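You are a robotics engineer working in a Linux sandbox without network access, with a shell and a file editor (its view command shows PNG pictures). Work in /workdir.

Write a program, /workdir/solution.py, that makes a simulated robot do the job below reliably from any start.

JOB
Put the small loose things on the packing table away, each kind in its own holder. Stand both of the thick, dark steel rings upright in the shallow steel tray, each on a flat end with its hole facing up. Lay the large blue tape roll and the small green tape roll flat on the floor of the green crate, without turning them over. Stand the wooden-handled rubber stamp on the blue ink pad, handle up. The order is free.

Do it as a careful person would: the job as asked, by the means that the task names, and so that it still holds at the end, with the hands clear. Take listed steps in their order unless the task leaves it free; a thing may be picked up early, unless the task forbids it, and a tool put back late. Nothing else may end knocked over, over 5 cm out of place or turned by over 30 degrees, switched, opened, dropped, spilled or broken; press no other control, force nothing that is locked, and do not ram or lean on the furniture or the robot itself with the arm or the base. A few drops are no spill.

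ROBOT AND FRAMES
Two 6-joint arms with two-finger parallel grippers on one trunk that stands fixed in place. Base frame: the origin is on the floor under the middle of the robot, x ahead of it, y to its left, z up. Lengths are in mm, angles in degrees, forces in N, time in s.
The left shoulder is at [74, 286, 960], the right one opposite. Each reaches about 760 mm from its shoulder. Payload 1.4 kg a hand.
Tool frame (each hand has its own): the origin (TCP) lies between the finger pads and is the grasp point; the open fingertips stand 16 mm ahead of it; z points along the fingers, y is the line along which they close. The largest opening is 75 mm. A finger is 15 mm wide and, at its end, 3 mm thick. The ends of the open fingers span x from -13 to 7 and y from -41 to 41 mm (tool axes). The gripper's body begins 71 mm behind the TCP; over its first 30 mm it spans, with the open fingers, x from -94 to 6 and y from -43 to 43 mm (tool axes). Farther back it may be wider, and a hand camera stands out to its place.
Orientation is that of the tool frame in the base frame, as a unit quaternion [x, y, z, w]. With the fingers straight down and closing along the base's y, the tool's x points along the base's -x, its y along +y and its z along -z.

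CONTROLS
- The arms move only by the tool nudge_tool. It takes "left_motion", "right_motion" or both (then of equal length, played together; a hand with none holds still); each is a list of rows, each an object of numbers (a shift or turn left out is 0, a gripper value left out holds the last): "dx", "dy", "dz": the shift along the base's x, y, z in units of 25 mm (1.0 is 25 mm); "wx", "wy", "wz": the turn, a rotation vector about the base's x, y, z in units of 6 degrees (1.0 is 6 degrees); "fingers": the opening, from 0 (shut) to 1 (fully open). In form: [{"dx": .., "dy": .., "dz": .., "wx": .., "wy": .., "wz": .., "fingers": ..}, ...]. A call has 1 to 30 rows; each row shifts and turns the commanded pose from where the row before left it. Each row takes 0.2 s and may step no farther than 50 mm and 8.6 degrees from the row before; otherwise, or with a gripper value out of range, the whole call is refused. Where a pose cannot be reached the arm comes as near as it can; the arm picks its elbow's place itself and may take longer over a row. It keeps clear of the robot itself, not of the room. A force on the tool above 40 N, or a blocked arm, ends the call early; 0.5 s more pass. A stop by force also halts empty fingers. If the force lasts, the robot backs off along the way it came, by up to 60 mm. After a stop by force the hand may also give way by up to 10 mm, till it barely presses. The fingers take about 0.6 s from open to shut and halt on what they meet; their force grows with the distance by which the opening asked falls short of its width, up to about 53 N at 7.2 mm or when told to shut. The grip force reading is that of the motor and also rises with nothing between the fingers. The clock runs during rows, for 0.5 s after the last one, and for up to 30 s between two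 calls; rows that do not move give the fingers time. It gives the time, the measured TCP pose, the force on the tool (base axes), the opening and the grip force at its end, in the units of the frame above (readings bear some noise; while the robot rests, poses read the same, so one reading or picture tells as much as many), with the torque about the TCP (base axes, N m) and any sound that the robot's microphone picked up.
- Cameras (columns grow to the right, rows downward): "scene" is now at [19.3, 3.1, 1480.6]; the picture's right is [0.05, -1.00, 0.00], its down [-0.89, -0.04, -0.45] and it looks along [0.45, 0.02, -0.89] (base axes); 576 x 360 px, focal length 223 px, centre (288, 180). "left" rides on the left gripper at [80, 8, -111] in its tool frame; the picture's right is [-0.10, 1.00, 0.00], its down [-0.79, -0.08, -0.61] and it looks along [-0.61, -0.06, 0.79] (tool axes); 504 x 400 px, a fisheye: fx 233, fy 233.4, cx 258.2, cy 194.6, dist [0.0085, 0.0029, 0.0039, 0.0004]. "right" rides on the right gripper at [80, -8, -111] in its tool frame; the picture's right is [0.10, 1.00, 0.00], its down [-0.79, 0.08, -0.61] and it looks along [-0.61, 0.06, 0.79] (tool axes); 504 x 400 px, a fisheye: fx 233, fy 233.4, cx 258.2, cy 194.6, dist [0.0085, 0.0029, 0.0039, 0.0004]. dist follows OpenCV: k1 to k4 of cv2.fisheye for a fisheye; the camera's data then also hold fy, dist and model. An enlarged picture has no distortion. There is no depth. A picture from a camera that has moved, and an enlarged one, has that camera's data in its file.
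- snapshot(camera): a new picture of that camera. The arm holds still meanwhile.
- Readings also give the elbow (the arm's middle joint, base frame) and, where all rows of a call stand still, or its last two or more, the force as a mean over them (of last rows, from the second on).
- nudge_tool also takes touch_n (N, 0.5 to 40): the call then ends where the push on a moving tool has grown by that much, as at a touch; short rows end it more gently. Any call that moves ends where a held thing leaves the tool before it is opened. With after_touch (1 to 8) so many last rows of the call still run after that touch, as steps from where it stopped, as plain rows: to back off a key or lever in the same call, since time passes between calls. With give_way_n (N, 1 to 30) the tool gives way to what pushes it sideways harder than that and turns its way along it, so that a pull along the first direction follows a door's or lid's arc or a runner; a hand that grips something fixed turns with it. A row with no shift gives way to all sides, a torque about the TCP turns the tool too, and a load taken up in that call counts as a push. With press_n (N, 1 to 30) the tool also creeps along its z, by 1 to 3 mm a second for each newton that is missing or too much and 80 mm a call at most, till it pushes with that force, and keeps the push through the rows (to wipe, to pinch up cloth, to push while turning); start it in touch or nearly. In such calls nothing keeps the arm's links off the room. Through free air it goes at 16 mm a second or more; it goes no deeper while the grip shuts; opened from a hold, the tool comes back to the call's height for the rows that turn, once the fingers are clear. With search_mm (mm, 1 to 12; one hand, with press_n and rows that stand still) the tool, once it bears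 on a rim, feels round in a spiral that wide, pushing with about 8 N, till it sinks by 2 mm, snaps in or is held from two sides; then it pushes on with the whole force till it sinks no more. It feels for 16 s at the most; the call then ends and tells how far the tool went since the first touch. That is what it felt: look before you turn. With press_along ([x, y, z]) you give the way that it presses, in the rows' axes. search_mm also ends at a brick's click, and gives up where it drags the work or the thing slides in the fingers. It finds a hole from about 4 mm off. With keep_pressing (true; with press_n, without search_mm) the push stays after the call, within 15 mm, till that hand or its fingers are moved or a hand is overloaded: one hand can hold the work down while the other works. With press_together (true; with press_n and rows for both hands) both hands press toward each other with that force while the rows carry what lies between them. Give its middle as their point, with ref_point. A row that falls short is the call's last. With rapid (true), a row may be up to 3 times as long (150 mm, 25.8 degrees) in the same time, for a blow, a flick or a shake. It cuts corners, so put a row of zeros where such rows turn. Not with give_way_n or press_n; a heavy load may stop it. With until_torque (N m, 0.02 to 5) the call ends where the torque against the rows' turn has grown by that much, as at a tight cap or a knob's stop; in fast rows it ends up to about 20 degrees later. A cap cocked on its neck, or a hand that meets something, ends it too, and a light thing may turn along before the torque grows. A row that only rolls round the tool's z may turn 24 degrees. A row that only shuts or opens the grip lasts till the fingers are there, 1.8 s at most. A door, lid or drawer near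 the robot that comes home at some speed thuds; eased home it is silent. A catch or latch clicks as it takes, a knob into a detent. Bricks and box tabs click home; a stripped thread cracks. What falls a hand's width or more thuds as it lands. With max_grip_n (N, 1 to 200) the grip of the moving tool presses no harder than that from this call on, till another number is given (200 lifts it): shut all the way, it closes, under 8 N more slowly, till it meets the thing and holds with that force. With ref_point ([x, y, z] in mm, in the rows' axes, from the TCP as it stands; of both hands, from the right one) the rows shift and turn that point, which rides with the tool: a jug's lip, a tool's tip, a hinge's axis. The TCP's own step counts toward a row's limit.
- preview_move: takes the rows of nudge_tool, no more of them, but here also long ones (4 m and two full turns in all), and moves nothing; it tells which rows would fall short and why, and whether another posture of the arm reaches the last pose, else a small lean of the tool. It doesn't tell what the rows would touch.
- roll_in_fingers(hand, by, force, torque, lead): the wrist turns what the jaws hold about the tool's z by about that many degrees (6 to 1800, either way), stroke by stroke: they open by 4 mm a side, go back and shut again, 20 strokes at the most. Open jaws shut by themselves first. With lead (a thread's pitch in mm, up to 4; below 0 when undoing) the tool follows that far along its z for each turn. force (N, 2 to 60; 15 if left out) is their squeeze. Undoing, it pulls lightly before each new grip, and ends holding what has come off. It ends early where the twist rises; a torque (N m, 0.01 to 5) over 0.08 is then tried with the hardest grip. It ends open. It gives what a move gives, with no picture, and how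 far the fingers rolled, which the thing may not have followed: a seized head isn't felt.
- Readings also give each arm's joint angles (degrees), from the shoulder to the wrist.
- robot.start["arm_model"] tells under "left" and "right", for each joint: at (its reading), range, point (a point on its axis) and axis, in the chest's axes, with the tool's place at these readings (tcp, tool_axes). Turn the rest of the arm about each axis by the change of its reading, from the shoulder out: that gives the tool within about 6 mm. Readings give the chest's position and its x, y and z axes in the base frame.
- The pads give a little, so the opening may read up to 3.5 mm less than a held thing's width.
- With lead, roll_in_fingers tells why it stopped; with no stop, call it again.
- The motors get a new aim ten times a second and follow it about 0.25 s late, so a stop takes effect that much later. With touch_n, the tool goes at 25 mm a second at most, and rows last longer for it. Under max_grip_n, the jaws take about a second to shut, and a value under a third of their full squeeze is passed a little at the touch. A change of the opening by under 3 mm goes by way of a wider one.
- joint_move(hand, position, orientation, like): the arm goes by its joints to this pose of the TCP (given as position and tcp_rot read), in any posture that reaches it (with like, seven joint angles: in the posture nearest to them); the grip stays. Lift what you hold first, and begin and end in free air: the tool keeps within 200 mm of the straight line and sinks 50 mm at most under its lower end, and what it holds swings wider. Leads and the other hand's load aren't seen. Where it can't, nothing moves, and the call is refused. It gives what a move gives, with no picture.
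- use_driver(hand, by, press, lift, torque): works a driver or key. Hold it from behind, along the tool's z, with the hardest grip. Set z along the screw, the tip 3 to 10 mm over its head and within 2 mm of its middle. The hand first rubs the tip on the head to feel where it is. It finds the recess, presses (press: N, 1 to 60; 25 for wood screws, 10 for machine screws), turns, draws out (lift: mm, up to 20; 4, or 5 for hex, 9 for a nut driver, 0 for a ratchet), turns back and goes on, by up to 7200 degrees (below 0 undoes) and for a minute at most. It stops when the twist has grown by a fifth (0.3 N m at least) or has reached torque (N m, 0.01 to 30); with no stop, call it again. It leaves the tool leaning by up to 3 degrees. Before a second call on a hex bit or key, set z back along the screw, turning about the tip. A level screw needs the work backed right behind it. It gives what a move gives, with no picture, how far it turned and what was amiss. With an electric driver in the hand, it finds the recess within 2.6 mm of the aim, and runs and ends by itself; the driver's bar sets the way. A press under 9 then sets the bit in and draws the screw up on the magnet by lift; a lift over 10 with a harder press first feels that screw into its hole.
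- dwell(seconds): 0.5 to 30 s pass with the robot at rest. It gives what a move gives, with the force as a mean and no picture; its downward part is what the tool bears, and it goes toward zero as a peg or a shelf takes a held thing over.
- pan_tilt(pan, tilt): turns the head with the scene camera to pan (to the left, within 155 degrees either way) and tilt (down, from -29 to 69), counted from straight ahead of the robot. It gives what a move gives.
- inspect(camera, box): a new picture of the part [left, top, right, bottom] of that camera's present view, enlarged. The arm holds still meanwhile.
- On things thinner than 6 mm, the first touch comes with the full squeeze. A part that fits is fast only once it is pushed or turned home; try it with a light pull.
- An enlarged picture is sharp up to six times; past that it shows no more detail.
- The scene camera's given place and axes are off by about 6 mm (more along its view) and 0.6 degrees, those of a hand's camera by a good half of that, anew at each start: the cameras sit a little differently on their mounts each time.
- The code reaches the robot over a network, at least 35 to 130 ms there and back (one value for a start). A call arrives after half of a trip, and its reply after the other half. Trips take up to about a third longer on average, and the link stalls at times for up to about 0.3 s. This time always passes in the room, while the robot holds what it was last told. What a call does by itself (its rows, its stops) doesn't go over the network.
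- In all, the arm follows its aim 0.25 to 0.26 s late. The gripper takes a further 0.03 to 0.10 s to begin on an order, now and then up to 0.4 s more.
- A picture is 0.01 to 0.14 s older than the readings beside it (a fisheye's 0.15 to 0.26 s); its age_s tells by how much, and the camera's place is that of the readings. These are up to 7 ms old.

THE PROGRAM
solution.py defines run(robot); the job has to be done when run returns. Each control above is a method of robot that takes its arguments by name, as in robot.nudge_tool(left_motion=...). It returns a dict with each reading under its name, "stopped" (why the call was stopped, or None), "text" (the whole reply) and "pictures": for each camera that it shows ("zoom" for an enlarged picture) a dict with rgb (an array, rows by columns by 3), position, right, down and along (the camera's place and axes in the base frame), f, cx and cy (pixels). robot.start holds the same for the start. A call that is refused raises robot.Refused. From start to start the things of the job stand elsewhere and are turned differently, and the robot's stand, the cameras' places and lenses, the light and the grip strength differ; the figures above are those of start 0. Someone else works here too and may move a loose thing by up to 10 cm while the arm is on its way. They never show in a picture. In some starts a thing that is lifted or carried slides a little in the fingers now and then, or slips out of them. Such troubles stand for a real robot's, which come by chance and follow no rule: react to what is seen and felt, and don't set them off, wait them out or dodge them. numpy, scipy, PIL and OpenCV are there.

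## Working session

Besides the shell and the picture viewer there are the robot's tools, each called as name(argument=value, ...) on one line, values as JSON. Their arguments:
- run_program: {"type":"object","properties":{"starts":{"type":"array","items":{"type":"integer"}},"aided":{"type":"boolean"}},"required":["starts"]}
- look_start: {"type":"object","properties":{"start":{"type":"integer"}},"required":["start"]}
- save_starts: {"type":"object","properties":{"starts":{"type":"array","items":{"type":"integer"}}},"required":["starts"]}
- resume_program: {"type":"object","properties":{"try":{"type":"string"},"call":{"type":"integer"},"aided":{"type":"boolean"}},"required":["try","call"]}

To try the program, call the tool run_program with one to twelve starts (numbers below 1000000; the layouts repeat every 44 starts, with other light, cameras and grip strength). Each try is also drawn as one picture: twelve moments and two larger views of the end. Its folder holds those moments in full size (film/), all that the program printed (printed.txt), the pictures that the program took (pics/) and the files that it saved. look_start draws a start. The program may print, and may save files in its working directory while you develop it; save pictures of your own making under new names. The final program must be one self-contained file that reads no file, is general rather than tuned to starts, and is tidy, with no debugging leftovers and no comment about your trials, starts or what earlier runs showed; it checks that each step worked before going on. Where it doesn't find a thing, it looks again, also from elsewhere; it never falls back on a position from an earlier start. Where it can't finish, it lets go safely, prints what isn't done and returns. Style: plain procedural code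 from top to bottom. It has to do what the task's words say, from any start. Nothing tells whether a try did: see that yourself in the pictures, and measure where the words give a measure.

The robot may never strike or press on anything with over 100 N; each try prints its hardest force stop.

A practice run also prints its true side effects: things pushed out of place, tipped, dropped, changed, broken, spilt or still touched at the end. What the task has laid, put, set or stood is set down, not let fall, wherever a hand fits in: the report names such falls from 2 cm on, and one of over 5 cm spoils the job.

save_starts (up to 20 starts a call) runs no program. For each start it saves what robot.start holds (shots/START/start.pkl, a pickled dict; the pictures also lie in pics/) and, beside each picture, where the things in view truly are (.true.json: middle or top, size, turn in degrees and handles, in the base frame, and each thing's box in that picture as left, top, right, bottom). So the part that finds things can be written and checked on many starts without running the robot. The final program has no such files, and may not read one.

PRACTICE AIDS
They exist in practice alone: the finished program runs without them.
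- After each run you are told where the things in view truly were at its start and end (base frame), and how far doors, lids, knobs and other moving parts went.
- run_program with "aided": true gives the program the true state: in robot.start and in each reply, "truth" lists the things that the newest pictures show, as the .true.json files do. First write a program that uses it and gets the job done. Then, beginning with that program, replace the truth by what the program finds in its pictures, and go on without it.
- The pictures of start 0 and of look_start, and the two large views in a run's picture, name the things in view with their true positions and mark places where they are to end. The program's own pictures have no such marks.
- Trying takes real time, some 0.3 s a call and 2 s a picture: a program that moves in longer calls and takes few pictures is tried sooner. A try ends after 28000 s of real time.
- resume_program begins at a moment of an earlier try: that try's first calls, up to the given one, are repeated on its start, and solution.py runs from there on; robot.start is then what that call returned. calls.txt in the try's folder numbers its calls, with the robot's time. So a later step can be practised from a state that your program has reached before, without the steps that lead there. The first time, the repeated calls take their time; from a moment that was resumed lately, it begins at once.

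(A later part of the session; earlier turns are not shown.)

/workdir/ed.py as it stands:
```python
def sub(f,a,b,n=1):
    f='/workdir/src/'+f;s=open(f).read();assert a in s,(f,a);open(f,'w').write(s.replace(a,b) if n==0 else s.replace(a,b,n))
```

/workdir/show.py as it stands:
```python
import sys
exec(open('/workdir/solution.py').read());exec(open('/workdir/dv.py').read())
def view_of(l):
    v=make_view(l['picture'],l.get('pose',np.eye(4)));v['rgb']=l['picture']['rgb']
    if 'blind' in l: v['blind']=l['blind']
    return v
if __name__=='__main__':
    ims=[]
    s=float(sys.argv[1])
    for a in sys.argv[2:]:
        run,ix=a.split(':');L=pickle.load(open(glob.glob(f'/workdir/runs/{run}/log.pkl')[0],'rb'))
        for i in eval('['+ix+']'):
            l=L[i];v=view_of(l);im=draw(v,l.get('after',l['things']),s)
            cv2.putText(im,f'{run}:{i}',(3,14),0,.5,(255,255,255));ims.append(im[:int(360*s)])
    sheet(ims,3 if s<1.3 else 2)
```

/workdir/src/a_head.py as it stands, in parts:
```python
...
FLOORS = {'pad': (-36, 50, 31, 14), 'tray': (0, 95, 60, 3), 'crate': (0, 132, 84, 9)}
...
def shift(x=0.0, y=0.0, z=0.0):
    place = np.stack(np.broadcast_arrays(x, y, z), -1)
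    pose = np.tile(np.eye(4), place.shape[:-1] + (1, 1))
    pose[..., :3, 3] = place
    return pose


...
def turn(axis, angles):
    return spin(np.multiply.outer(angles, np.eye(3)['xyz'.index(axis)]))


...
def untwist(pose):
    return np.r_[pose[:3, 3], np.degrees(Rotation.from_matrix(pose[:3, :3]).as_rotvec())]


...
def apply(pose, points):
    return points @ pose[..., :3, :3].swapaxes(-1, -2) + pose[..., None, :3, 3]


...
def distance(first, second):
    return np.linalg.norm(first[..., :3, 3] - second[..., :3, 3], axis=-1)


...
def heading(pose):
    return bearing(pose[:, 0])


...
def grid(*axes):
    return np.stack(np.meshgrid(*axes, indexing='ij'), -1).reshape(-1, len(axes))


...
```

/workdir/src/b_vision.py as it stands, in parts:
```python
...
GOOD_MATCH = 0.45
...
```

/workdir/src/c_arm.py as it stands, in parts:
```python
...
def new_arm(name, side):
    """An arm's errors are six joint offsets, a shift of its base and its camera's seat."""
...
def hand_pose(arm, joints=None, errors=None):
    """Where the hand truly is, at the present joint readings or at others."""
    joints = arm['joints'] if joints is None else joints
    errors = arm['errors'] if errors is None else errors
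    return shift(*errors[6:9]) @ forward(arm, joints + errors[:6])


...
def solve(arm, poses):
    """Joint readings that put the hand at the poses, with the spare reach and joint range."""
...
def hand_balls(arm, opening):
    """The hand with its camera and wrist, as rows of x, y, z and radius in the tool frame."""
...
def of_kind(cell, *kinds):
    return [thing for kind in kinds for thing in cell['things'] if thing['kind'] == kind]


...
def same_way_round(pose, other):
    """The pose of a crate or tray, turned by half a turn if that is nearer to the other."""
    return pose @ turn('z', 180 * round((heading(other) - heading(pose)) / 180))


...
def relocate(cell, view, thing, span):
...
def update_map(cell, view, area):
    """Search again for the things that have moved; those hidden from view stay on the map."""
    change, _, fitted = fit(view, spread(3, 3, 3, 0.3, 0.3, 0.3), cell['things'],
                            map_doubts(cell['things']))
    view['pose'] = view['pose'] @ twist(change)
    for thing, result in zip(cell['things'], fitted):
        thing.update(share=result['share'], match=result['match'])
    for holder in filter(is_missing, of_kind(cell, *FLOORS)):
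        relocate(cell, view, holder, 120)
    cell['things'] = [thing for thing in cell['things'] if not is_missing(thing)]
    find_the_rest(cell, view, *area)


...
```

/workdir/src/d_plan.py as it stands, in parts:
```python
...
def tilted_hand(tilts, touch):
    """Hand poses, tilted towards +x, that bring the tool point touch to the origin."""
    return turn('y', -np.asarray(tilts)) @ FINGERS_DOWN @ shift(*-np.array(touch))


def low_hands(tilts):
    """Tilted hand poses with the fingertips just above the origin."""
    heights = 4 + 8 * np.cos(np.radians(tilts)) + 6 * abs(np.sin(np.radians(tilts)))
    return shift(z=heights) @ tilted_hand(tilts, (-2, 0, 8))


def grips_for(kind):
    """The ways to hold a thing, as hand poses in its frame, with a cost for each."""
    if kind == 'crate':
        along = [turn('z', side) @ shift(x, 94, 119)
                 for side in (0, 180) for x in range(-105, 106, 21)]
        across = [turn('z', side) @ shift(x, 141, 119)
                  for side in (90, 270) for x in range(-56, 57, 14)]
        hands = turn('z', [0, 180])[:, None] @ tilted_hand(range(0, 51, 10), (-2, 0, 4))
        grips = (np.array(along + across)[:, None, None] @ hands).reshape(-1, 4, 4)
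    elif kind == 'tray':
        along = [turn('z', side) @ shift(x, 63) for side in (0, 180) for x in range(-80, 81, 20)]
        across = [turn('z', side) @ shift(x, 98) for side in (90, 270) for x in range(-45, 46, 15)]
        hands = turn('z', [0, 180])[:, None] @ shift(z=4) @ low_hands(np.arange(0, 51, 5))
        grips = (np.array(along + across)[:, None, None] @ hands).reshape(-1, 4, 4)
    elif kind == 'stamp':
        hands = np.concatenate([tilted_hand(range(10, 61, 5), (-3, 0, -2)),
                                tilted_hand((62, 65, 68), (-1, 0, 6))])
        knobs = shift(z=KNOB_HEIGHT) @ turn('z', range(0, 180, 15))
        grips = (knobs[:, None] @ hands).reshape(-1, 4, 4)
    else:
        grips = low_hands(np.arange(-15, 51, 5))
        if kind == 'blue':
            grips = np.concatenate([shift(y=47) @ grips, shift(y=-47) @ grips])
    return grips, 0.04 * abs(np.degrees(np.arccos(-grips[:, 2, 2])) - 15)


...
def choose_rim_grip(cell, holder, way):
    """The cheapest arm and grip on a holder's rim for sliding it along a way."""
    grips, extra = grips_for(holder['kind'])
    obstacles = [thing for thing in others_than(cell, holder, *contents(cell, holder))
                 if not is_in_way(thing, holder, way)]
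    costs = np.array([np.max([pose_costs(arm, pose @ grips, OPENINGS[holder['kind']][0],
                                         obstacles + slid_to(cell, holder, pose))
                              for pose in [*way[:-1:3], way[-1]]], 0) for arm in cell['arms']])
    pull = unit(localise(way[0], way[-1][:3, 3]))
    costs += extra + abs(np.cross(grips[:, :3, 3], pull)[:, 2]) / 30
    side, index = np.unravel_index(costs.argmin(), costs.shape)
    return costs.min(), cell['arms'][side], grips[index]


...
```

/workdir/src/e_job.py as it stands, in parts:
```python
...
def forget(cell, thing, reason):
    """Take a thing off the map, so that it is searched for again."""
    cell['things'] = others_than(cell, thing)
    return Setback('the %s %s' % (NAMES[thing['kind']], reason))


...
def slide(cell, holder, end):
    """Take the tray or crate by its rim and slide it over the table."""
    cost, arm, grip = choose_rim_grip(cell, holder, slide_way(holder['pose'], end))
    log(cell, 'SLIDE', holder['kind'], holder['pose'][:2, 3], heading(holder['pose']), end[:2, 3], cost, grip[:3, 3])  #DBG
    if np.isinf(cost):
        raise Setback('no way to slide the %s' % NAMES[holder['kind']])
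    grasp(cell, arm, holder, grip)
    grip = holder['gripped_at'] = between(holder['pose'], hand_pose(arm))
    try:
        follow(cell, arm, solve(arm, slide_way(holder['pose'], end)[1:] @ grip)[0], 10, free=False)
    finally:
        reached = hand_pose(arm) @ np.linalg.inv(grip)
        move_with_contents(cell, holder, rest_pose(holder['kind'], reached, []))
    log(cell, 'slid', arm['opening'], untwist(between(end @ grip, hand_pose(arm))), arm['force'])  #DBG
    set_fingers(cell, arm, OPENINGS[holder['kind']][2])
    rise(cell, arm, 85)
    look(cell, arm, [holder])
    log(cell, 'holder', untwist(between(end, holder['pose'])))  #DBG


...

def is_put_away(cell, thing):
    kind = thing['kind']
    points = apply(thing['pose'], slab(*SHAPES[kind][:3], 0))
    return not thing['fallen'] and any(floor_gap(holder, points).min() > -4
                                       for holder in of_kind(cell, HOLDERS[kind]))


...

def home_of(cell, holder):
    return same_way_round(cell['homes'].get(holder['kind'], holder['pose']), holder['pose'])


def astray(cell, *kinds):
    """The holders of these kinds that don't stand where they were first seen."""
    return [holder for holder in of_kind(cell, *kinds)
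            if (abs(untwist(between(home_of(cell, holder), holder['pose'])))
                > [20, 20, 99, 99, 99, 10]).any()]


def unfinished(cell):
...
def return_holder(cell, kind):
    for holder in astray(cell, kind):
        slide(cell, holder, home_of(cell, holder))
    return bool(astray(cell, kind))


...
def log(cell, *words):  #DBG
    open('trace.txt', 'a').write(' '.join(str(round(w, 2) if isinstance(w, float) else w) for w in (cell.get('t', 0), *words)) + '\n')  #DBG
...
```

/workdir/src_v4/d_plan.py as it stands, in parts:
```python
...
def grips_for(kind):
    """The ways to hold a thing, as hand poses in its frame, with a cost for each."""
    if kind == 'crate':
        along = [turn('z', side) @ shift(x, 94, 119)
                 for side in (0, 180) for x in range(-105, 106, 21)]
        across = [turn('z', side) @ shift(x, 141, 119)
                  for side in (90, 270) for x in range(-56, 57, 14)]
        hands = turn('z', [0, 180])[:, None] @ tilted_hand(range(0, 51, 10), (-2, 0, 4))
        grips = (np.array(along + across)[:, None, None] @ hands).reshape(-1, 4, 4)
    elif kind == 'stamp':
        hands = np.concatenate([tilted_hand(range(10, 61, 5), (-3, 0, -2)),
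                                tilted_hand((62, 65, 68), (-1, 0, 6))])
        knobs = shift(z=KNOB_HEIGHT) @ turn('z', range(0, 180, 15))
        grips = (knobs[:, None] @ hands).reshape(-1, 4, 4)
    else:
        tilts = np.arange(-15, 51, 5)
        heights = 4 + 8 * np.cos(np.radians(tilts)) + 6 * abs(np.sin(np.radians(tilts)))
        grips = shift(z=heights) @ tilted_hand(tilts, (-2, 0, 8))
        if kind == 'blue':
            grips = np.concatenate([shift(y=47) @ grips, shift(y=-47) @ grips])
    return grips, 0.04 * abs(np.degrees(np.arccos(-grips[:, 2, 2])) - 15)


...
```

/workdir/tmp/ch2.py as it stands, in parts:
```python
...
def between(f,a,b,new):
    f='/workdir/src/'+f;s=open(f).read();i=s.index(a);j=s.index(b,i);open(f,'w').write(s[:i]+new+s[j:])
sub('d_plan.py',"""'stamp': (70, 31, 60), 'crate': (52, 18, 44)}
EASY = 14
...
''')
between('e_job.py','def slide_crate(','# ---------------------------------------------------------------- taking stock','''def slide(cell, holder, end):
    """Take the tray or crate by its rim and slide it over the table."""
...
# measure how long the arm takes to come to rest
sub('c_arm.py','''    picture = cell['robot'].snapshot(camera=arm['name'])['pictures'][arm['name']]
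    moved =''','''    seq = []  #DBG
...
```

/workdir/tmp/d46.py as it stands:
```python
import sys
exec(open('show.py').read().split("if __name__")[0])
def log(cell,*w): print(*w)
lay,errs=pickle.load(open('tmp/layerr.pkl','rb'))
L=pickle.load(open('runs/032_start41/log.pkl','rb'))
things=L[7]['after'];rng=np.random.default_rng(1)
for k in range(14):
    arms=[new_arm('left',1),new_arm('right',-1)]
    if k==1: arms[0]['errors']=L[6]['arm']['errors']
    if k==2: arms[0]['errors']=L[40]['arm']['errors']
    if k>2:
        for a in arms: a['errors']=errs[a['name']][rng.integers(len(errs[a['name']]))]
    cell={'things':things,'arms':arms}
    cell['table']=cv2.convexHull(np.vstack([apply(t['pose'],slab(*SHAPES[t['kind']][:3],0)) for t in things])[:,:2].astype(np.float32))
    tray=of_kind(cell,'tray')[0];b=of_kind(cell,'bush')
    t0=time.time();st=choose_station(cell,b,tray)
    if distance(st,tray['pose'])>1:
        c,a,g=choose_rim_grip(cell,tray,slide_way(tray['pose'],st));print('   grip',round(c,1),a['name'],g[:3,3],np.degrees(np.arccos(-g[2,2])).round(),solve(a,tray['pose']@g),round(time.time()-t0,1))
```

```bash
cd /workdir && cat > tmp/d47.py <<'E'
import sys
exec(open('show.py').read().split("if __name__")[0])
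lay,errs=pickle.load(open('tmp/layerr.pkl','rb'))
L=pickle.load(open('runs/032_start41/log.pkl','rb'))
things=L[7]['after'];tray=[t for t in things if t['kind']=='tray'][0]
tray['pose']=shift(782,127,750)@turn('z',22)
E=[L[6]['arm']['errors'],L[40]['arm']['errors']]+errs['left']
def spare(P):
    out=[]
    for e in E:
        a=new_arm('left',1);a['errors']=e;out.append(solve(a,P)[1])
    o=np.array(out);return o[:2],np.percentile(o,[0,5,50,95])
a=new_arm('left',1)
for tilt in (45,50,55):
  for h in (8,12):
    x=-96+(25-h)/np.tan(np.radians(90-tilt))
    for yaw in (0,-10,-20):
        P=tray['pose']@shift(x,63,h)@turn('z',yaw)@tilted_hand(tilt,(7,0,14))
        b=hand_balls(a,32);z=(apply(P,b[:,:3])[:,2]-b[:,3])[b[:,2]<-50].min()-750
        print(tilt,h,round(x),yaw,'cam gap',round(z),*spare(P))
print('hook')
for tilt in (40,45,50):
    P=tray['pose']@shift(-99,64,7)@turn('z',-34)@shift(12+18/np.tan(np.radians(90-tilt)))@tilted_hand(tilt,(7,0,14))
    b=hand_balls(a,32);z=(apply(P,b[:,:3])[:,2]-b[:,3])[b[:,2]<-50].min()-750
    print(tilt,round(z),*spare(P))
e=np.array(errs['left']);print(e.mean(0),e.std(0))
E
OMP_NUM_THREADS=1 python3 tmp/d47.py
```

```text
45 8 -79 0 cam gap 30 [ -5.3 -16. ] [-16.   -4.1  13.4  26.1]
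45 8 -79 -10 cam gap 30 [ 7.6 -3.2] [-3.2  8.8 26.3 39.4]
45 8 -79 -20 cam gap 30 [16.1  5.3] [ 5.3 17.6 35.  48.4]
45 12 -83 0 cam gap 34 [ -2.5 -13.1] [-13.1  -1.3  16.2  28.8]
45 12 -83 -10 cam gap 34 [10.4 -0.3] [-0.3 11.7 29.3 42.2]
45 12 -83 -20 cam gap 34 [19.1  8.4] [ 8.4 20.6 38.  51.3]
50 8 -76 0 cam gap 16 [ 7.9 -2.9] [-2.9  9.  26.4 39. ]
50 8 -76 -10 cam gap 16 [22.1 11.2] [11.2 23.3 40.7 53.8]
50 8 -76 -20 cam gap 16 [31.5 20.6] [20.6 32.8 50.4 63.7]
50 12 -81 0 cam gap 20 [11.3  0.5] [ 0.5 12.4 29.8 42.4]
50 12 -81 -10 cam gap 20 [25.6 14.8] [14.8 26.9 44.3 57.3]
50 12 -81 -20 cam gap 20 [35.2 24.4] [24.4 36.5 54.  67.4]
55 8 -72 0 cam gap 2 [19.3  8.4] [ 8.4 20.4 37.7 50.3]
55 8 -72 -10 cam gap 2 [34.7 23.7] [23.7 35.8 53.2 66.2]
55 8 -72 -20 cam gap 2 [44.8 33.8] [33.8 46.  63.6 76.9]
55 12 -77 0 cam gap 6 [23.5 12.7] [12.7 24.6 41.9 54.4]
55 12 -77 -10 cam gap 6 [39.1 28.1] [28.1 40.2 57.5 70.5]
55 12 -77 -20 cam gap 6 [49.4 38.4] [38.4 50.5 68.1 81.4]
hook
40 42 [ -9.2 -19.9] [-19.9  -7.5  10.   23.3]
45 29 [ 7.7 -3.1] [-3.1  9.4 27.  40.2]
50 15 [22.8 11.8] [11.8 24.3 42.  55.2]
[-0.1 -0.1  0.1  0.7  0.2 -0.6  1.2 -0.5  0.4  0.2 -0.7  0.4  0.  -0.   0. ] [0.6 0.6 0.6 1.9 1.6 1.7 9.2 4.8 2.  2.1 1.9 3.4 0.1 0.1 0.1]
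```

```bash
cd /workdir && cat > tmp/ch3.py <<'E'
from ed import sub
sub('d_plan.py','''def low_hands(tilts):
    """Tilted hand poses with the fingertips just above the origin."""
    heights = 4 + 8 * np.cos(np.radians(tilts)) + 6 * abs(np.sin(np.radians(tilts)))
    return shift(z=heights) @ tilted_hand(tilts, (-2, 0, 8))
''','''def skew(grip):
    """By how much the fingers of a grip on a rim stand askew to it."""
    return (heading(grip) + 45) % 90 - 45
''')
sub('d_plan.py','''        grips = low_hands(np.arange(-15, 51, 5))
''','''        tilts = np.arange(-15, 51, 5)
        heights = 4 + 8 * np.cos(np.radians(tilts)) + 6 * abs(np.sin(np.radians(tilts)))
        grips = shift(z=heights) @ tilted_hand(tilts, (-2, 0, 8))
''')
sub('d_plan.py','''        along = [turn('z', side) @ shift(x, 63) for side in (0, 180) for x in range(-80, 81, 20)]
        across = [turn('z', side) @ shift(x, 98) for side in (90, 270) for x in range(-45, 46, 15)]
        hands = turn('z', [0, 180])[:, None] @ shift(z=4) @ low_hands(np.arange(0, 51, 5))
''','''        along = [turn('z', side) @ shift(x, 63, 11)
                 for side in (0, 180) for x in range(-66, 67, 22)]
        across = [turn('z', side) @ shift(x, 98, 11) for side in (90, 270) for x in (-31, 0, 31)]
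        turns = turn('z', grid((0, 180), (0, -7, 7, -14, 14, -20, 20)).sum(1))
        hands = turns[:, None] @ tilted_hand((10, 25, 40, 45, 50), (7, 0, 14))
''')
sub('d_plan.py','''    costs += extra + abs(np.cross(grips[:, :3, 3], pull)[:, 2]) / 30
''','''    costs += extra + abs(np.cross(grips[:, :3, 3], pull)[:, 2]) / 30
    costs += [abs(skew(grip)) / 2 for grip in grips]
''')
sub('e_job.py','''    """Take the tray or crate by its rim and slide it over the table."""''','''    """Slide the tray or crate by its rim, which the pinch turns square to the fingers."""''')
sub('e_job.py','''        reached = hand_pose(arm) @ np.linalg.inv(grip)
''','''        squared = shift(*grip[:3, 3]) @ turn('z', skew(grip)) @ shift(*-grip[:3, 3])
        reached = hand_pose(arm) @ np.linalg.inv(grip) @ squared
''')
sub('e_job.py','''    log(cell, 'holder', untwist(between(end, holder['pose'])))  #DBG
''','''    log(cell, 'holder', untwist(between(end, holder['pose'])), 'vs predicted', untwist(between(reached, holder['pose'])))  #DBG
    if holder['match'] < GOOD_MATCH:
        raise forget(cell, holder, 'is not seen where it was slid')
''')
sub('e_job.py','''    return [holder for holder in of_kind(cell, *kinds)
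            if (abs(untwist(between(home_of(cell, holder), holder['pose'])))
                > [20, 20, 99, 99, 99, 10]).any()]
''','''    return [holder for holder in of_kind(cell, *kinds)
            if distance(home_of(cell, holder), holder['pose']) > LEEWAY[holder['kind']][0]
            or abs(heading(between(home_of(cell, holder), holder['pose'])))
            > LEEWAY[holder['kind']][1]]
''')
sub('e_job.py','''def is_put_away(''','''# How far a holder may end from where it stood, and how far turned.
LEEWAY = {'pad': (50, 30), 'tray': (38, 24), 'crate': (22, 10)}


def is_put_away(''')
sub('e_job.py','''def home_of(cell, holder):
    return same_way_round(cell['homes'].get(holder['kind'], holder['pose']), holder['pose'])


def astray(cell, *kinds):
    """The holders of these kinds that don't stand where they were first seen."""
    return [holder for holder in of_kind(cell, *kinds)
            if distance(home_of(cell, holder), holder['pose']) > LEEWAY[holder['kind']][0]
            or abs(heading(between(home_of(cell, holder), holder['pose'])))
            > LEEWAY[holder['kind']][1]]
''','''def is_astray(cell, holder):
    """Whether a tray or crate stands away from where it was first seen."""
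    if holder['kind'] not in cell['homes']:
        return False
    home = same_way_round(cell['homes'][holder['kind']], holder['pose'])
    length, angle = LEEWAY[holder['kind']]
    return (distance(home, holder['pose']) > length
            or abs(heading(between(home, holder['pose']))) > angle)


def astray(cell, *kinds):
    return [holder for holder in of_kind(cell, *kinds) if is_astray(cell, holder)]
''')
sub('e_job.py',"LEEWAY = {'pad': (50, 30), 'tray'","LEEWAY = {'tray'")
sub('e_job.py',"slide(cell, holder, home_of(cell, holder))","slide(cell, holder, same_way_round(cell['homes'][kind], holder['pose']))")
sub('c_arm.py','''    for holder in filter(is_missing, of_kind(cell, *FLOORS)):
        relocate(cell, view, holder, 120)
''','''    for holder in of_kind(cell, *FLOORS):
        if holder['share'] > 0.35 and holder['match'] < 0.65:
            relocate(cell, view, holder, 120)
''')
E
PYTHONPATH=. python3 tmp/ch3.py && python3 build.py && sed -i 's/np.degrees(np.arccos(-g\[2,2\])).round(),/np.degrees(np.arccos(-g[2,2])).round(),round(skew(g)),/' tmp/d46.py && OMP_NUM_THREADS=1 python3 tmp/d46.py | grep -v "in place" | sed 's/np.float64//g' | cut -c1-170
```

```text
1708 lines
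station [-179.3  -15.9] 13.864933644656166
   grip 12.6 left [-72.2  63.   25.4] 50.0 0 (array([ 17.9,  74.9,  42.1,  20.5, 119.4,  28.2]), (15.710588641272977), (28.11128422016106)) 6.6
station [-179.3  -15.9] 23.94116828838997
   grip 22.4 left [-72.2  63.8  25.4] 50.0 -7 (array([ 17.5,  80.7,  34.1,  26. , 112.5,  21.8]), (8.942901547394001), (20.12501335987227)) 6.1
station [-179.3  -15.9] 32.75113097669781
   grip 30.9 left [-72.   64.5  25.4] 50.0 -14 (array([ 14.6,  81.5,  31.2,  26. , 105.9,  14.2]), (5.881919170841229), (17.230757726546205)) 5.9
station [-179.3  -15.9] 23.284095445050973
   grip 21.7 left [-72.2  63.8  25.4] 50.0 -7 (array([ 16.4,  78.5,  35.5,  23.3, 112.4,  21.5]), (10.035081428221815), (21.47949854247276)) 6.3
station [-179.3  -15.9] 13.400338143854404
   grip 12.2 left [-72.2  63.   25.4] 50.0 0 (array([ 17.6,  74.7,  43.3,  20. , 120.4,  29.5]), (17.367388944496327), (29.285214759014693)) 7.0
station [-149.4  -13.2] 11.771320286341878
   grip 10.7 left [-50.2  63.8  25.4] 50.0 -7 (array([ 16.1,  74.4,  43.6,  14.2, 113.6,  21.5]), (18.11502141832284), (29.6422327592093)) 7.4
station [-179.3  -15.9] 13.510573829831865
   grip 12.3 left [-72.2  63.   25.4] 50.0 0 (array([ 19.6,  74.4,  42.8,  17.9, 120.6,  28.8]), (16.948618779350227), (28.825637771954774)) 7.4
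station [-149.4  -13.2] 12.747351297112399
   grip 11.5 left [-72.2  63.   25.4] 50.0 0 (array([ 19.4,  73. ,  45.7,  16.5, 120.3,  28.2]), (20.33281604570817), (31.656143159429433)) 7.2
station [-149.4  -13.2] 10.903257843543194
   grip 9.9 left [-50.2  63.   25.4] 50.0 0 (array([ 16.1,  77.9,  36. ,  20.2, 118.6,  26.7]), (9.74664048297899), (21.996277228597073)) 5.4
station [-119.5  -10.6] 8.655869200357262
   grip 7.6 left [-50.2  63.   25.4] 50.0 0 (array([ 18.1,  74.8,  42.1,  17.6, 121.6,  27.4]), (14.719943035749793), (28.086271184949695)) 2.8
station [-179.3  -15.9] 22.302150278249577
   grip 20.8 left [-72.2  63.8  25.4] 50.0 -7 (array([ 17.1,  76.8,  39.4,  20.3, 113.6,  25.7]), (12.039343622710419), (25.35432936889908)) 6.5
station [-149.4  -13.2] 11.761723966957279
   grip 10.6 left [-50.2  63.8  25.4] 50.0 -7 (array([ 16.4,  73.7,  44.6,  14.1, 112.2,  23.3]), (18.400048042066544), (30.596857495479426)) 6.7
station [-149.4  -13.2] 12.702453149645704
   grip 11.5 left [-72.2  63.   25.4] 50.0 0 (array([ 17.3,  72.8,  46.4,  18.9, 117.9,  33.5]), (20.750153578717004), (32.3684016819481)) 7.2
station [-119.5  -10.6] 8.73935773416996
   grip 7.6 left [-50.2  63.   25.4] 50.0 0 (array([ 15.4,  75.3,  41.4,  20.5, 116.3,  31.5]), (14.580046003736072), (27.38326521318274)) 2.9
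```

run_program(starts=[41,85,129,40], aided=false)

```text
start 41: the program ran to its end; ended at 1887 s after 1351 calls; force stops 0; side effects: insulating tape on the floor; picture: runs/036_start41/film.png
truly, at the start (base frame, mm): steel bush middle [582.0, 13.0, 765.0], turned -60.0 degrees; steel tray top [782.0, 127.0, 753.0], turned 22.0 degrees; steel bush middle [448.0, 37.0, 765.0], turned -25.0 degrees; masking tape middle [305.0, 190.0, 762.0], turned -65.0 degrees; insulating tape middle [350.0, 432.0, 759.0], turned -54.0 degrees; rubber stamp middle [257.0, 458.0, 789.0], turned 94.0 degrees; ink pad top [307.0, 604.0, 764.0], turned 25.0 degrees; ink pad middle [292.0, 637.0, 758.0], turned 25.0 degrees
truly, at the end (base frame, mm): steel bush middle [341.0, 129.0, 765.0], turned -78.0 degrees; steel tray top [794.0, 120.0, 753.0], turned 24.0 degrees; steel bush middle [448.0, 37.0, 765.0], turned -25.0 degrees; masking tape middle [660.0, 471.0, 771.0], turned 5.0 degrees; rubber stamp middle [310.0, 606.0, 803.0], turned 25.0 degrees; ink pad top [307.0, 604.0, 764.0], turned 25.0 degrees; steel tray middle [794.0, 120.0, 762.0], turned 24.0 degrees; bright green crate middle [665.0, 418.0, 815.0], turned -62.0 degrees
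Setback: no way to slide the steel tray
Setback: no place for the steel ring is in reach
Setback: no place for the steel ring is in reach
Setback: no place for the steel ring is in reach
Setback: no place for the steel ring is in reach
Setback: the left hand does not get to its place
Setback: the left hand does not get to its place
Setback: the fingers did not get round the green tape roll
Setback: the left hand does not get to its place
Setback: the left hand does not get to its place
Setback: no place for the steel ring is in reach
Setback: no place for the steel ring is in reach
Setback: no place for the steel ring is in reach
Setback: no place for the steel ring is in reach
Setback: no place for the steel ring is in reach
Setback: the left hand does not get to its place
Setback: the left hand does not get to its place
Setback: the left hand does not get to its place
Setback: the left hand does not get to its place
Setback: the left hand does not get to its place
Setback: the left arm fell short of its goal
Setback: no place for the steel ring is in reach
Setback: no place for the steel ring is in reach
Setback: no place for the steel ring is in reach
Setback: no place for the steel ring is in reach
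Setback: the fingers did not get round the blue tape roll
Not done: green tape roll not found, steel ring not put away, steel ring not put away. Last trouble: the fingers did not get round the blue tape roll.

start 85: the program ran to its end; ended at 665 s after 449 calls; force stops 0; side effects: none; picture: runs/036_start85/film.png
truly, at the start (base frame, mm): steel bush middle [582.0, 13.0, 765.0], turned -60.0 degrees; steel tray top [782.0, 127.0, 753.0], turned 22.0 degrees; steel bush middle [448.0, 37.0, 765.0], turned -25.0 degrees; masking tape middle [305.0, 190.0, 762.0], turned -65.0 degrees; insulating tape middle [350.0, 432.0, 759.0], turned -54.0 degrees; rubber stamp middle [257.0, 458.0, 789.0], turned 94.0 degrees; ink pad top [307.0, 604.0, 764.0], turned 25.0 degrees; ink pad middle [292.0, 637.0, 758.0], turned 25.0 degrees; bright green crate middle [673.0, 421.0, 815.0], turned -61.0 degrees
truly, at the end (base frame, mm): steel bush middle [473.0, 206.0, 765.0], turned -40.0 degrees; steel tray top [780.0, 127.0, 753.0], turned 22.0 degrees; steel bush middle [357.0, 116.0, 765.0], turned -24.0 degrees; masking tape middle [650.0, 463.0, 771.0], turned -149.0 degrees; rubber stamp middle [310.0, 604.0, 803.0], turned 25.0 degrees; ink pad top [307.0, 604.0, 764.0], turned 25.0 degrees; ink pad middle [292.0, 637.0, 758.0], turned 25.0 degrees
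Setback: no way to slide the steel tray
Setback: no place for the steel ring is in reach
Setback: no place for the steel ring is in reach
Setback: no place for the steel ring is in reach
Setback: no place for the steel ring is in reach
Setback: no way to slide the steel tray
Setback: the left arm fell short of its goal
Setback: no place for the steel ring is in reach
Setback: no place for the steel ring is in reach
Setback: no place for the steel ring is in reach
Setback: no place for the steel ring is in reach
Setback: no place for the steel ring is in reach
Setback: no place for the steel ring is in reach
Setback: no place for the steel ring is in reach
Setback: no place for the steel ring is in reach
Not done: steel ring not put away, steel ring not put away. Last trouble: no place for the steel ring is in reach.

start 129: the program ran to its end; ended at 842 s after 634 calls; force stops 0; side effects: pin tray was pushed out of place; picture: runs/036_start129/film.png
truly, at the start (base frame, mm): steel bush middle [582.0, 13.0, 765.0], turned -60.0 degrees; steel tray top [782.0, 127.0, 753.0], turned 22.0 degrees; steel bush middle [448.0, 37.0, 765.0], turned -25.0 degrees; masking tape middle [305.0, 190.0, 762.0], turned -65.0 degrees; insulating tape middle [350.0, 432.0, 759.0], turned -54.0 degrees; rubber stamp middle [257.0, 458.0, 789.0], turned 94.0 degrees; ink pad top [307.0, 604.0, 764.0], turned 25.0 degrees; ink pad middle [292.0, 637.0, 758.0], turned 25.0 degrees
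truly, at the end (base frame, mm): steel bush middle [407.0, 282.0, 769.0], turned -7.0 degrees; steel tray top [444.0, 292.0, 753.0], turned 16.0 degrees; steel bush middle [493.0, 305.0, 769.0], turned 22.0 degrees; masking tape middle [657.0, 499.0, 771.0], turned -11.0 degrees; rubber stamp middle [281.0, 603.0, 803.0], turned 19.0 degrees; ink pad top [276.0, 603.0, 764.0], turned 19.0 degrees; ink pad middle [264.0, 637.0, 758.0], turned 19.0 degrees
Setback: no way to slide the steel tray
Setback: the left arm fell short of its goal
Setback: no place for the steel ring is in reach
Setback: no place for the steel ring is in reach
Setback: no way to slide the steel tray
Setback: no way to slide the steel tray
Setback: no way to slide the steel tray
Setback: no way to slide the steel tray
Setback: no way to slide the steel tray
Setback: no way to slide the steel tray
Setback: no way to slide the steel tray
Setback: no way to slide the steel tray
Setback: no way to slide the steel tray
Setback: no way to slide the steel tray
Setback: no way to slide the steel tray
Setback: no way to slide the steel tray
Setback: no way to slide the steel tray
Setback: no way to slide the steel tray
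Setback: no way to slide the steel tray
Not done: steel tray not in its place. Last trouble: no way to slide the steel tray.

start 40: the program ran to its end; ended at 1238 s after 931 calls; force stops 0; side effects: none; picture: runs/036_start40/film.png
truly, at the start (base frame, mm): steel bush middle [397.0, -103.0, 765.0], turned 106.0 degrees; steel tray top [550.0, -210.0, 753.0], turned 0.0 degrees; steel bush middle [366.0, -18.0, 765.0], turned -176.0 degrees; masking tape middle [435.0, 89.0, 762.0], turned -167.0 degrees; bright green crate top [724.0, 85.0, 759.0], turned -174.0 degrees; insulating tape middle [415.0, 216.0, 759.0], turned 12.0 degrees; rubber stamp middle [416.0, 340.0, 789.0], turned -89.0 degrees; ink pad top [549.0, 417.0, 764.0], turned -152.0 degrees; ink pad middle [566.0, 385.0, 758.0], turned -152.0 degrees; steel tray middle [550.0, -210.0, 762.0], turned 0.0 degrees; bright green crate middle [724.0, 85.0, 815.0], turned -174.0 degrees
truly, at the end (base frame, mm): steel bush middle [524.0, -198.0, 769.0], turned 109.0 degrees; steel tray top [550.0, -200.0, 753.0], turned 1.0 degrees; steel bush middle [598.0, -201.0, 769.0], turned -112.0 degrees; masking tape middle [677.0, 79.0, 771.0], turned -134.0 degrees; bright green crate top [723.0, 88.0, 759.0], turned -174.0 degrees; insulating tape middle [765.0, 134.0, 768.0], turned 49.0 degrees; rubber stamp middle [554.0, 418.0, 803.0], turned -152.0 degrees; ink pad top [549.0, 417.0, 764.0], turned -152.0 degrees
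Everything is put away.
```

```bash
cd /workdir; ls runs | tail -5; grep -c . runs/036_start*/trace.txt; sed 's/np.float64//g' runs/036_start40/trace.txt | cut -c1-190 | sed -n 1,75p
```

```text
035_start41
036_start129
036_start40
036_start41
036_start85
runs/036_start129/trace.txt:361
runs/036_start40/trace.txt:492
runs/036_start41/trace.txt:804
runs/036_start85/trace.txt:257
5.3 seat left [ 1.9 -4.4 -1.5  0.1  0.1  0. ] 1.0
15.8 seat right [-0.6 -0.2  4.7 -0.  -0.  -0. ] 1.0
21.7 survey 0 cr[721.9  90.2]1.0/1.0 pa[561.5 389.4]1.0/0.9 tr[ 550.7 -206. ]1.0/0.8 bl[432.7  92.4]1.0/1.0 gr[412.  219.1]1.0/1.0 st[411.9 343.4]1.0/0.7 bu[ 395.9 -100.3]1.0/1.0 bu[364.2 -1
43.5 survey 1 cr[721.9  90.2]1.0/1.0 pa[561.5 389.4]1.0/0.9 tr[ 550.7 -206. ]1.0/0.8 bl[432.7  92.4]1.0/1.0 gr[412.  219.1]1.0/1.0 st[411.9 343.4]1.0/0.7 bu[ 395.9 -100.3]1.0/1.0 bu[364.2 -1
43.5 CARRY stamp pad 0.98
43.5 GRASP stamp left [411.3 341.1 808.8] (array([ -6.6,  26.5, 111.4,  36.7, 104. ,  68.9]), (176.23455090018456), (43.59448495665487))
52.6 CREEP [ -6.1  18.3 101.5  54.3 104.1  68.9] [ 0.1 -0.2] [ 0.  -0.1]
52.6 look 2 left [411.4 344.  899.6] corr [-6.1  2.6 -2.8  2.1 -1.3 -3.5] pa0.9/0.9 st1.0/1.0
59.5 CREEP [ -5.9  25.  103.5  48.5 103.9  66.7] [0.3 0.2] [0.2 0.1]
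59.5 look 3 left [413.1 342.8 851.4] corr [ 0.6  0.6  0.6  0.1 -0.1 -0.1] pa0.7/0.8 gr0.1/0.8 st1.0/0.9
64.4 down [-1.9 -1.8 -0.8  0.5 -0.2 -0.4] [0.  0.5 1.4]
67.6 CREEP [ -5.9  29.4 107.5  40.  103.6  66.5] [0.5 0.6] [ 0.1 -0.2]
67.6 look 4 left [413.5 342.1 810.1] corr [ 0.2  0.8 -0.1  0.1  0.  -0. ] pa0.6/0.7 gr0.3/1.0 st1.0/0.8
67.6 error [1.  1.4 1.3]
69.2 width 29.5
71.5 place [  0. -36.  14.] 0.06 0.0
78.3 CREEP [-13.3  57.   42.7  68.3  89.2  -2.7] [ 0.1 -0.1] [ 0.  -0.1]
78.3 look 5 left [542.9 420.9 884.3] corr [ 1.1 -1.2  0.3  0.2  0.1 -0.1] cr0.7/1.0 pa0.8/0.9
78.3 hold 29.5 0.67 0.74 [-1.5  2.5  1.9  2.2  1.3 -0.1] lean 2.8 [((0.77), (0.95))]
85.4 CREEP [-13.3  58.4  48.5  60.4  89.1  -3. ] [ 0.  -0.2] [ 0. -0.]
85.4 look 6 left [549.3 423.2 847.3] corr [ 0.5  0.7  0.2 -0.  -0.  -0. ] cr0.6/1.0 pa0.7/1.0
85.4 hold 29.5 0.67 0.77 [-0.3  0.2  0.8  0.1  0.2 -0.1] lean 2.5 [((0.75), (0.96))]
91.2 unsettled [-2.9 -0.7 -1.9  0.  -0.6 -0. ]
93.6 pressed [1.3 0.8 5.7] [-9.2 -2.4  2.4] (array([-13.2,  58.9,  53.4,  55.4,  89.1,  -2.9]), (31.688584683446777), (32.55947996154092))
96.5 eased stamp [-0.3  0.2  0.4] [0. 0. 0.] [ 0.3 -0.1  0.5] [0.3 0.9 0.9]
102.3 CREEP [-13.3  58.7  38.   71.   89.1  -3. ] [0.1 0.2] [0.1 0.2]
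102.3 look 7 left [545.8 422.2 890.3] corr [ 0.7 -0.1  0.3  0.2  0.  -0.1] cr0.7/1.0 pa0.8/0.9 st1.0/0.6
102.3 set stamp [ 4.8 -1.1  0. ] 1.0 0.64
102.3 station in place tray inf
102.3 station [-24.1 -17.9] 3.72
102.3 SLIDE tray [ 550.7 -206. ] 0.38 [ 526.7 -223.9] 2.77 [-61.5 -63.   26. ]
102.3 GRASP tray right [ 489.6 -269.4  776. ] (array([ 4. , 46.4, 86.1, 37.4, 90.6,  3.5]), (99.54331174726644), (50.56642727217428))
119.3 CREEP [ 4.3 39.7 77.  52.8 90.9  3.6] [-0.1  0.2] [-0.   0.1]
119.3 look 8 right [ 488.8 -267.1  869.4] corr [ 3.7  0.2 -7.9 -0.5 -1.1  2.5] cr0.8/1.0 tr0.8/0.8 bl0.1/0.1 bu0.5/1.0
126.5 CREEP [ 4.  45.5 78.9 46.6 91.2  1.6] [-5.6 -0.5] [2.  0.2]
126.5 look 9 right [ 491.7 -271.6  819.3] corr [ 1.6 -0.  -0.5  0.2  0.  -0. ] cr0.6/1.0 tr0.8/0.8 bu0.1/0.6
132.6 down [-1.   0.2 -0.7 -0.  -0.4  0.1] [-0.7  0.5  2.7]
135.8 CREEP [ 3.9 50.  81.2 39.5 91.   1.5] [0.4 0.1] [0.8 0.1]
135.8 look 10 right [ 493.6 -273.1  776.5] corr [ 1.8 -1.5 -0.   0.1  0.2  0.2] cr0.3/1.0 tr0.6/0.6
135.8 error [-3.2 -2.6  0.5]
138.7 width 2.9
140.6 slid 2.9 [ 0.5 -0.   0.9  0.   0.   0.3] [ 4.8  1.6 -0.7]
148.4 CREEP [ 2.3 36.8 84.  50.4 90.9 -0.9] [0.3 0.5] [-0.4 -0. ]
148.4 look 11 right [ 466.9 -288.   861. ] corr [-3.2 -0.2 -0.9 -0.  -0.4 -0.2] cr0.8/0.9 tr0.8/0.7 bl0.2/0.5 bu0.9/1.0
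148.4 holder [-3.5  1.9  0.   0.   0.  -0.4] vs predicted [-3.3  2.1  1.  -0.  -0.  -0.3]
148.4 station in place tray inf
148.4 station [-28.8   8.3] 3.84
148.4 SLIDE tray [ 523.2 -222. ] -0.03 [ 494.4 -213.6] 3.54 [-98.   26.5  26. ]
148.4 GRASP tray right [ 425.2 -195.4  776. ] (array([ 14.1,  39.2, 101.2,  43.3, 100.1, 101.8]), (145.06652010215032), (16.200610621477836))
158.8 CREEP [ 14.3  30.7  93.6  59.4 100.2 101.9] [-0.1  0. ] [-0.  0.]
158.8 look 12 right [ 428.4 -193.3  860. ] corr [ 1.2  2.7  0.2 -0.   0.1 -0.1] tr0.9/0.6 bu0.5/0.8
164.7 CREEP [ 14.3  32.6 100.5  50.2 100.1 101.9] [-0.2 -0.1] [-0.1 -0.1]
164.7 look 13 right [ 421.6 -194.9  819.9] corr [-0.3 -0.3  0.4  0.   0.   0. ] tr0.9/0.6 bu0.5/1.0
169.4 down [ 0.4  1.7 -0.6 -0.6  0.1  0.1] [-0.1 -1.4  1.5]
172.6 CREEP [ 14.5  37.9 103.2  42.1 100.2 102.3] [-0.8 -0.3] [-0.3 -0.1]
172.6 look 14 right [ 422.8 -193.4  775.7] corr [ 0.3 -0.3  0.8  0.  -0.  -0. ] tr0.8/0.6 bu0.6/0.8
172.6 error [ 1.2  0.8 -0.3]
174.1 width 2.9
176.1 slid 2.9 [ 1.3  2.9 -0.2 -0.3  0.2  0.1] [ 6.8  2.6 -2.2]
183.9 CREEP [ 16.8  24.8 102.2  56.8 100.  104.4] [0.4 0.3] [0.  0.1]
183.9 look 15 right [ 395.7 -185.5  859.1] corr [-0.7 -1.2  1.2  0.3 -0.1  0.1] tr0.9/0.5 bu0.8/1.0
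183.9 holder [ 4.8  2.   0.   0.   0.  -0.7] vs predicted [ 1.8  0.7 -0.5 -0.2  0.3 -0.6]
183.9 station in place tray inf
183.9 station [-7.7 29. ] 3.93
183.9 CARRY bush None 2.49
183.9 GRASP bush left [389.3 -98.9 770.4] (array([50.2, 59.9, 63.9, 39. , 89.9, -2.7]), (49.96817434500554), (49.02398483319558))
202.7 CREEP [50.5 54.9 53.2 54.  89.1 -2.9] [0.1 0.1] [-0.  -0.1]
202.7 look 16 left [ 381.6 -102.6  853.2] corr [ 7.3 -4.   2.2  0.1  0.5  0.2] cr0.4/1.0 tr0.6/0.7 bl0.1/0.8 bu1.0/1.0 bu0.5/0.8
208.9 CREEP [49.6 57.8 58.  46.5 89.8 -2.9] [ 0.2 -0.6] [ 0.  -0.2]
208.9 look 17 left [390.9 -98.  807.3] corr [ 0.  -0.2  1.3 -0.1 -0.1 -0. ] cr0.3/0.9 tr0.4/0.7 bl0.1/0.8 bu1.0/1.0 bu0.8/0.9
213.2 down [ 0.1  0.6 -0.4 -0.2 -0.  -0.3] [0.3 0.4 0.7]
216.4 CREEP [49.3 60.7 61.1 40.7 89.7 -3.1] [ 0.2 -0.7] [ 0.3 -0.9]
216.4 look 18 left [392.7 -95.5 769.7] corr [ 0.3  0.4  0.5 -0.   0.  -0. ] cr0.3/0.5 tr0.1/0.7 bu1.0/0.9 bu0.9/0.9
216.4 error [ 0.1  1.  -0.8]
218.1 width 44.3
```

```bash
cd /workdir && for s in 85 129; do echo == $s; sed 's/np.float64//g' runs/036_start$s/trace.txt | grep -v "CREEP\|look \|down \|error\|width\|hold \|eased\|pressed\|survey" | cut -c1-210 | head -32; done
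```

```text
== 85
5.4 seat right [-1.6 -2.8 -1.9  0.1 -0.   0. ] 1.0
15.5 seat left [ 0.5 -1.3 -5.8  0.   0.   0.1] 1.0
63.9 CARRY stamp pad 1.14
63.9 GRASP stamp left [260.9 462.6 808.8] (array([-39. ,   7. , 139. ,  19.2,  92.5,   9.3]), (278.5558764063712), (16.00948436763821))
91.0 place [  0. -36.  14.] 0.99 0.0
117.0 set stamp [ 2.  -0.9  0. ] 1.0 0.76
117.0 station in place tray inf
117.0 station [-179.3  -15.9] 22.79
117.0 CARRY bush None 6.19
117.0 GRASP bush left [580.4  20.7 769.4] (array([28.6, 67.8, 54.5, 29.1, 87.5, -1.5]), (33.201609621122145), (40.529946476044074))
154.9 place [480. 210. 750.] 5.31 5.29
184.5 set bush [-3.3  1.8  0. ] 1.0 0.98
184.5 SLIDE tray [789.9 130.9] 22.73 [608.2 115.8] inf [-61.5  63.   26. ]
184.5 SETBACK no way to slide the steel tray
194.2 station in place tray inf
194.2 station [0. 0.] inf
194.2 SETBACK no place for the steel ring is in reach
200.8 station in place tray inf
200.8 station [0. 0.] inf
200.8 SETBACK no place for the steel ring is in reach
207.3 station in place tray inf
207.3 station [0. 0.] inf
207.3 SETBACK no place for the steel ring is in reach
213.6 station in place tray inf
213.6 station [0. 0.] inf
213.6 SETBACK no place for the steel ring is in reach
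219.5 station in place crate inf
219.5 station [-147.1  -29.6] 7.8
219.5 CARRY green None 6.01
219.5 GRASP green left [351.  435.6 770.5] (array([-22.5,  28.4, 121.6,  21.4,  88.1,  -2.4]), (210.37665949601785), (33.371338274305245))
251.0 place [270. 450. 750.] 5.95 5.89
264.4 TEXT 10 ["left hand out of reach, approached as far as the arm can: row 7 (row 7: the arm would meet the robot's body; short by 3.0 mm and 0.0 degrees)"] [-31.8  16.7 139.   16.1  88.9  -2.5] [-31.9  19.4
== 129
5.8 seat right [-0.9  0.4 -3.7  0.  -0.  -0. ] 1.0
16.1 seat left [ 0.7 -1.5  5.6  0.   0.   0. ] 1.0
62.1 CARRY stamp pad 1.15
62.1 GRASP stamp left [254.4 459.9 808.8] (array([-39.4,   5.7, 140.5,  19. ,  92.5,   9.6]), (284.7459448762147), (14.465032837126074))
89.5 place [  0. -36.  14.] 0.99 0.0
115.9 set stamp [ 1.5 -0.5  0. ] 1.0 0.78
115.9 station in place tray inf
115.9 station [-179.3  -15.9] 22.75
115.9 CARRY bush None 6.14
115.9 GRASP bush left [575.5  17.2 769.4] (array([28.9, 67.9, 53.8, 29.6, 87.5, -1.1]), (32.30266768702194), (39.760087581978716))
156.6 place [420. 150. 750.] 5.27 5.25
183.2 set bush [-0.1  0.2  0. ] 1.0 0.98
183.2 SLIDE tray [782.  129.9] 22.67 [602.7 113.3] inf [-61.5  63.   26. ]
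183.2 SETBACK no way to slide the steel tray
193.1 station in place tray inf
193.1 station [-154.5  -92.3] 34.16
193.1 SLIDE tray [782.  129.9] 22.67 [627.5  37.6] 29.95 [-72.   64.5  25.4]
193.1 GRASP tray left [690.7 161.7 775.4] (array([ 15.5,  79.3,  35.6,  23.9, 106.9,  15.5]), (9.098820258155286), (21.627180401603475))
223.9 unsettled [-4.4  1.  -1.8 -0.2 -0.6 -0.4]
236.3 SETBACK the left arm fell short of its goal
249.9 relocate pad [290.5 642.  750. ] 0.83 0.24 (array([267.4, 636.8, 750. ]), (0.9))
249.9 relocate crate [679.6 420.8 750. ] 1.0 0.01 None
249.9 station in place tray inf
249.9 station [0. 0.] inf
249.9 SETBACK no place for the steel ring is in reach
261.4 station in place tray inf
261.4 station [0. 0.] inf
261.4 SETBACK no place for the steel ring is in reach
269.6 relocate tray [793. 126. 750.] 1.0 0.65 (array([765.6, 126.7, 750. ]), (0.86))
269.6 station in place tray inf
269.6 station [-161.7  133.9] 24.23
269.6 SLIDE tray [765.6 126.7] 20.93 [603.9 260.6] 22.34 [-72.2  63.8  25.4]
```

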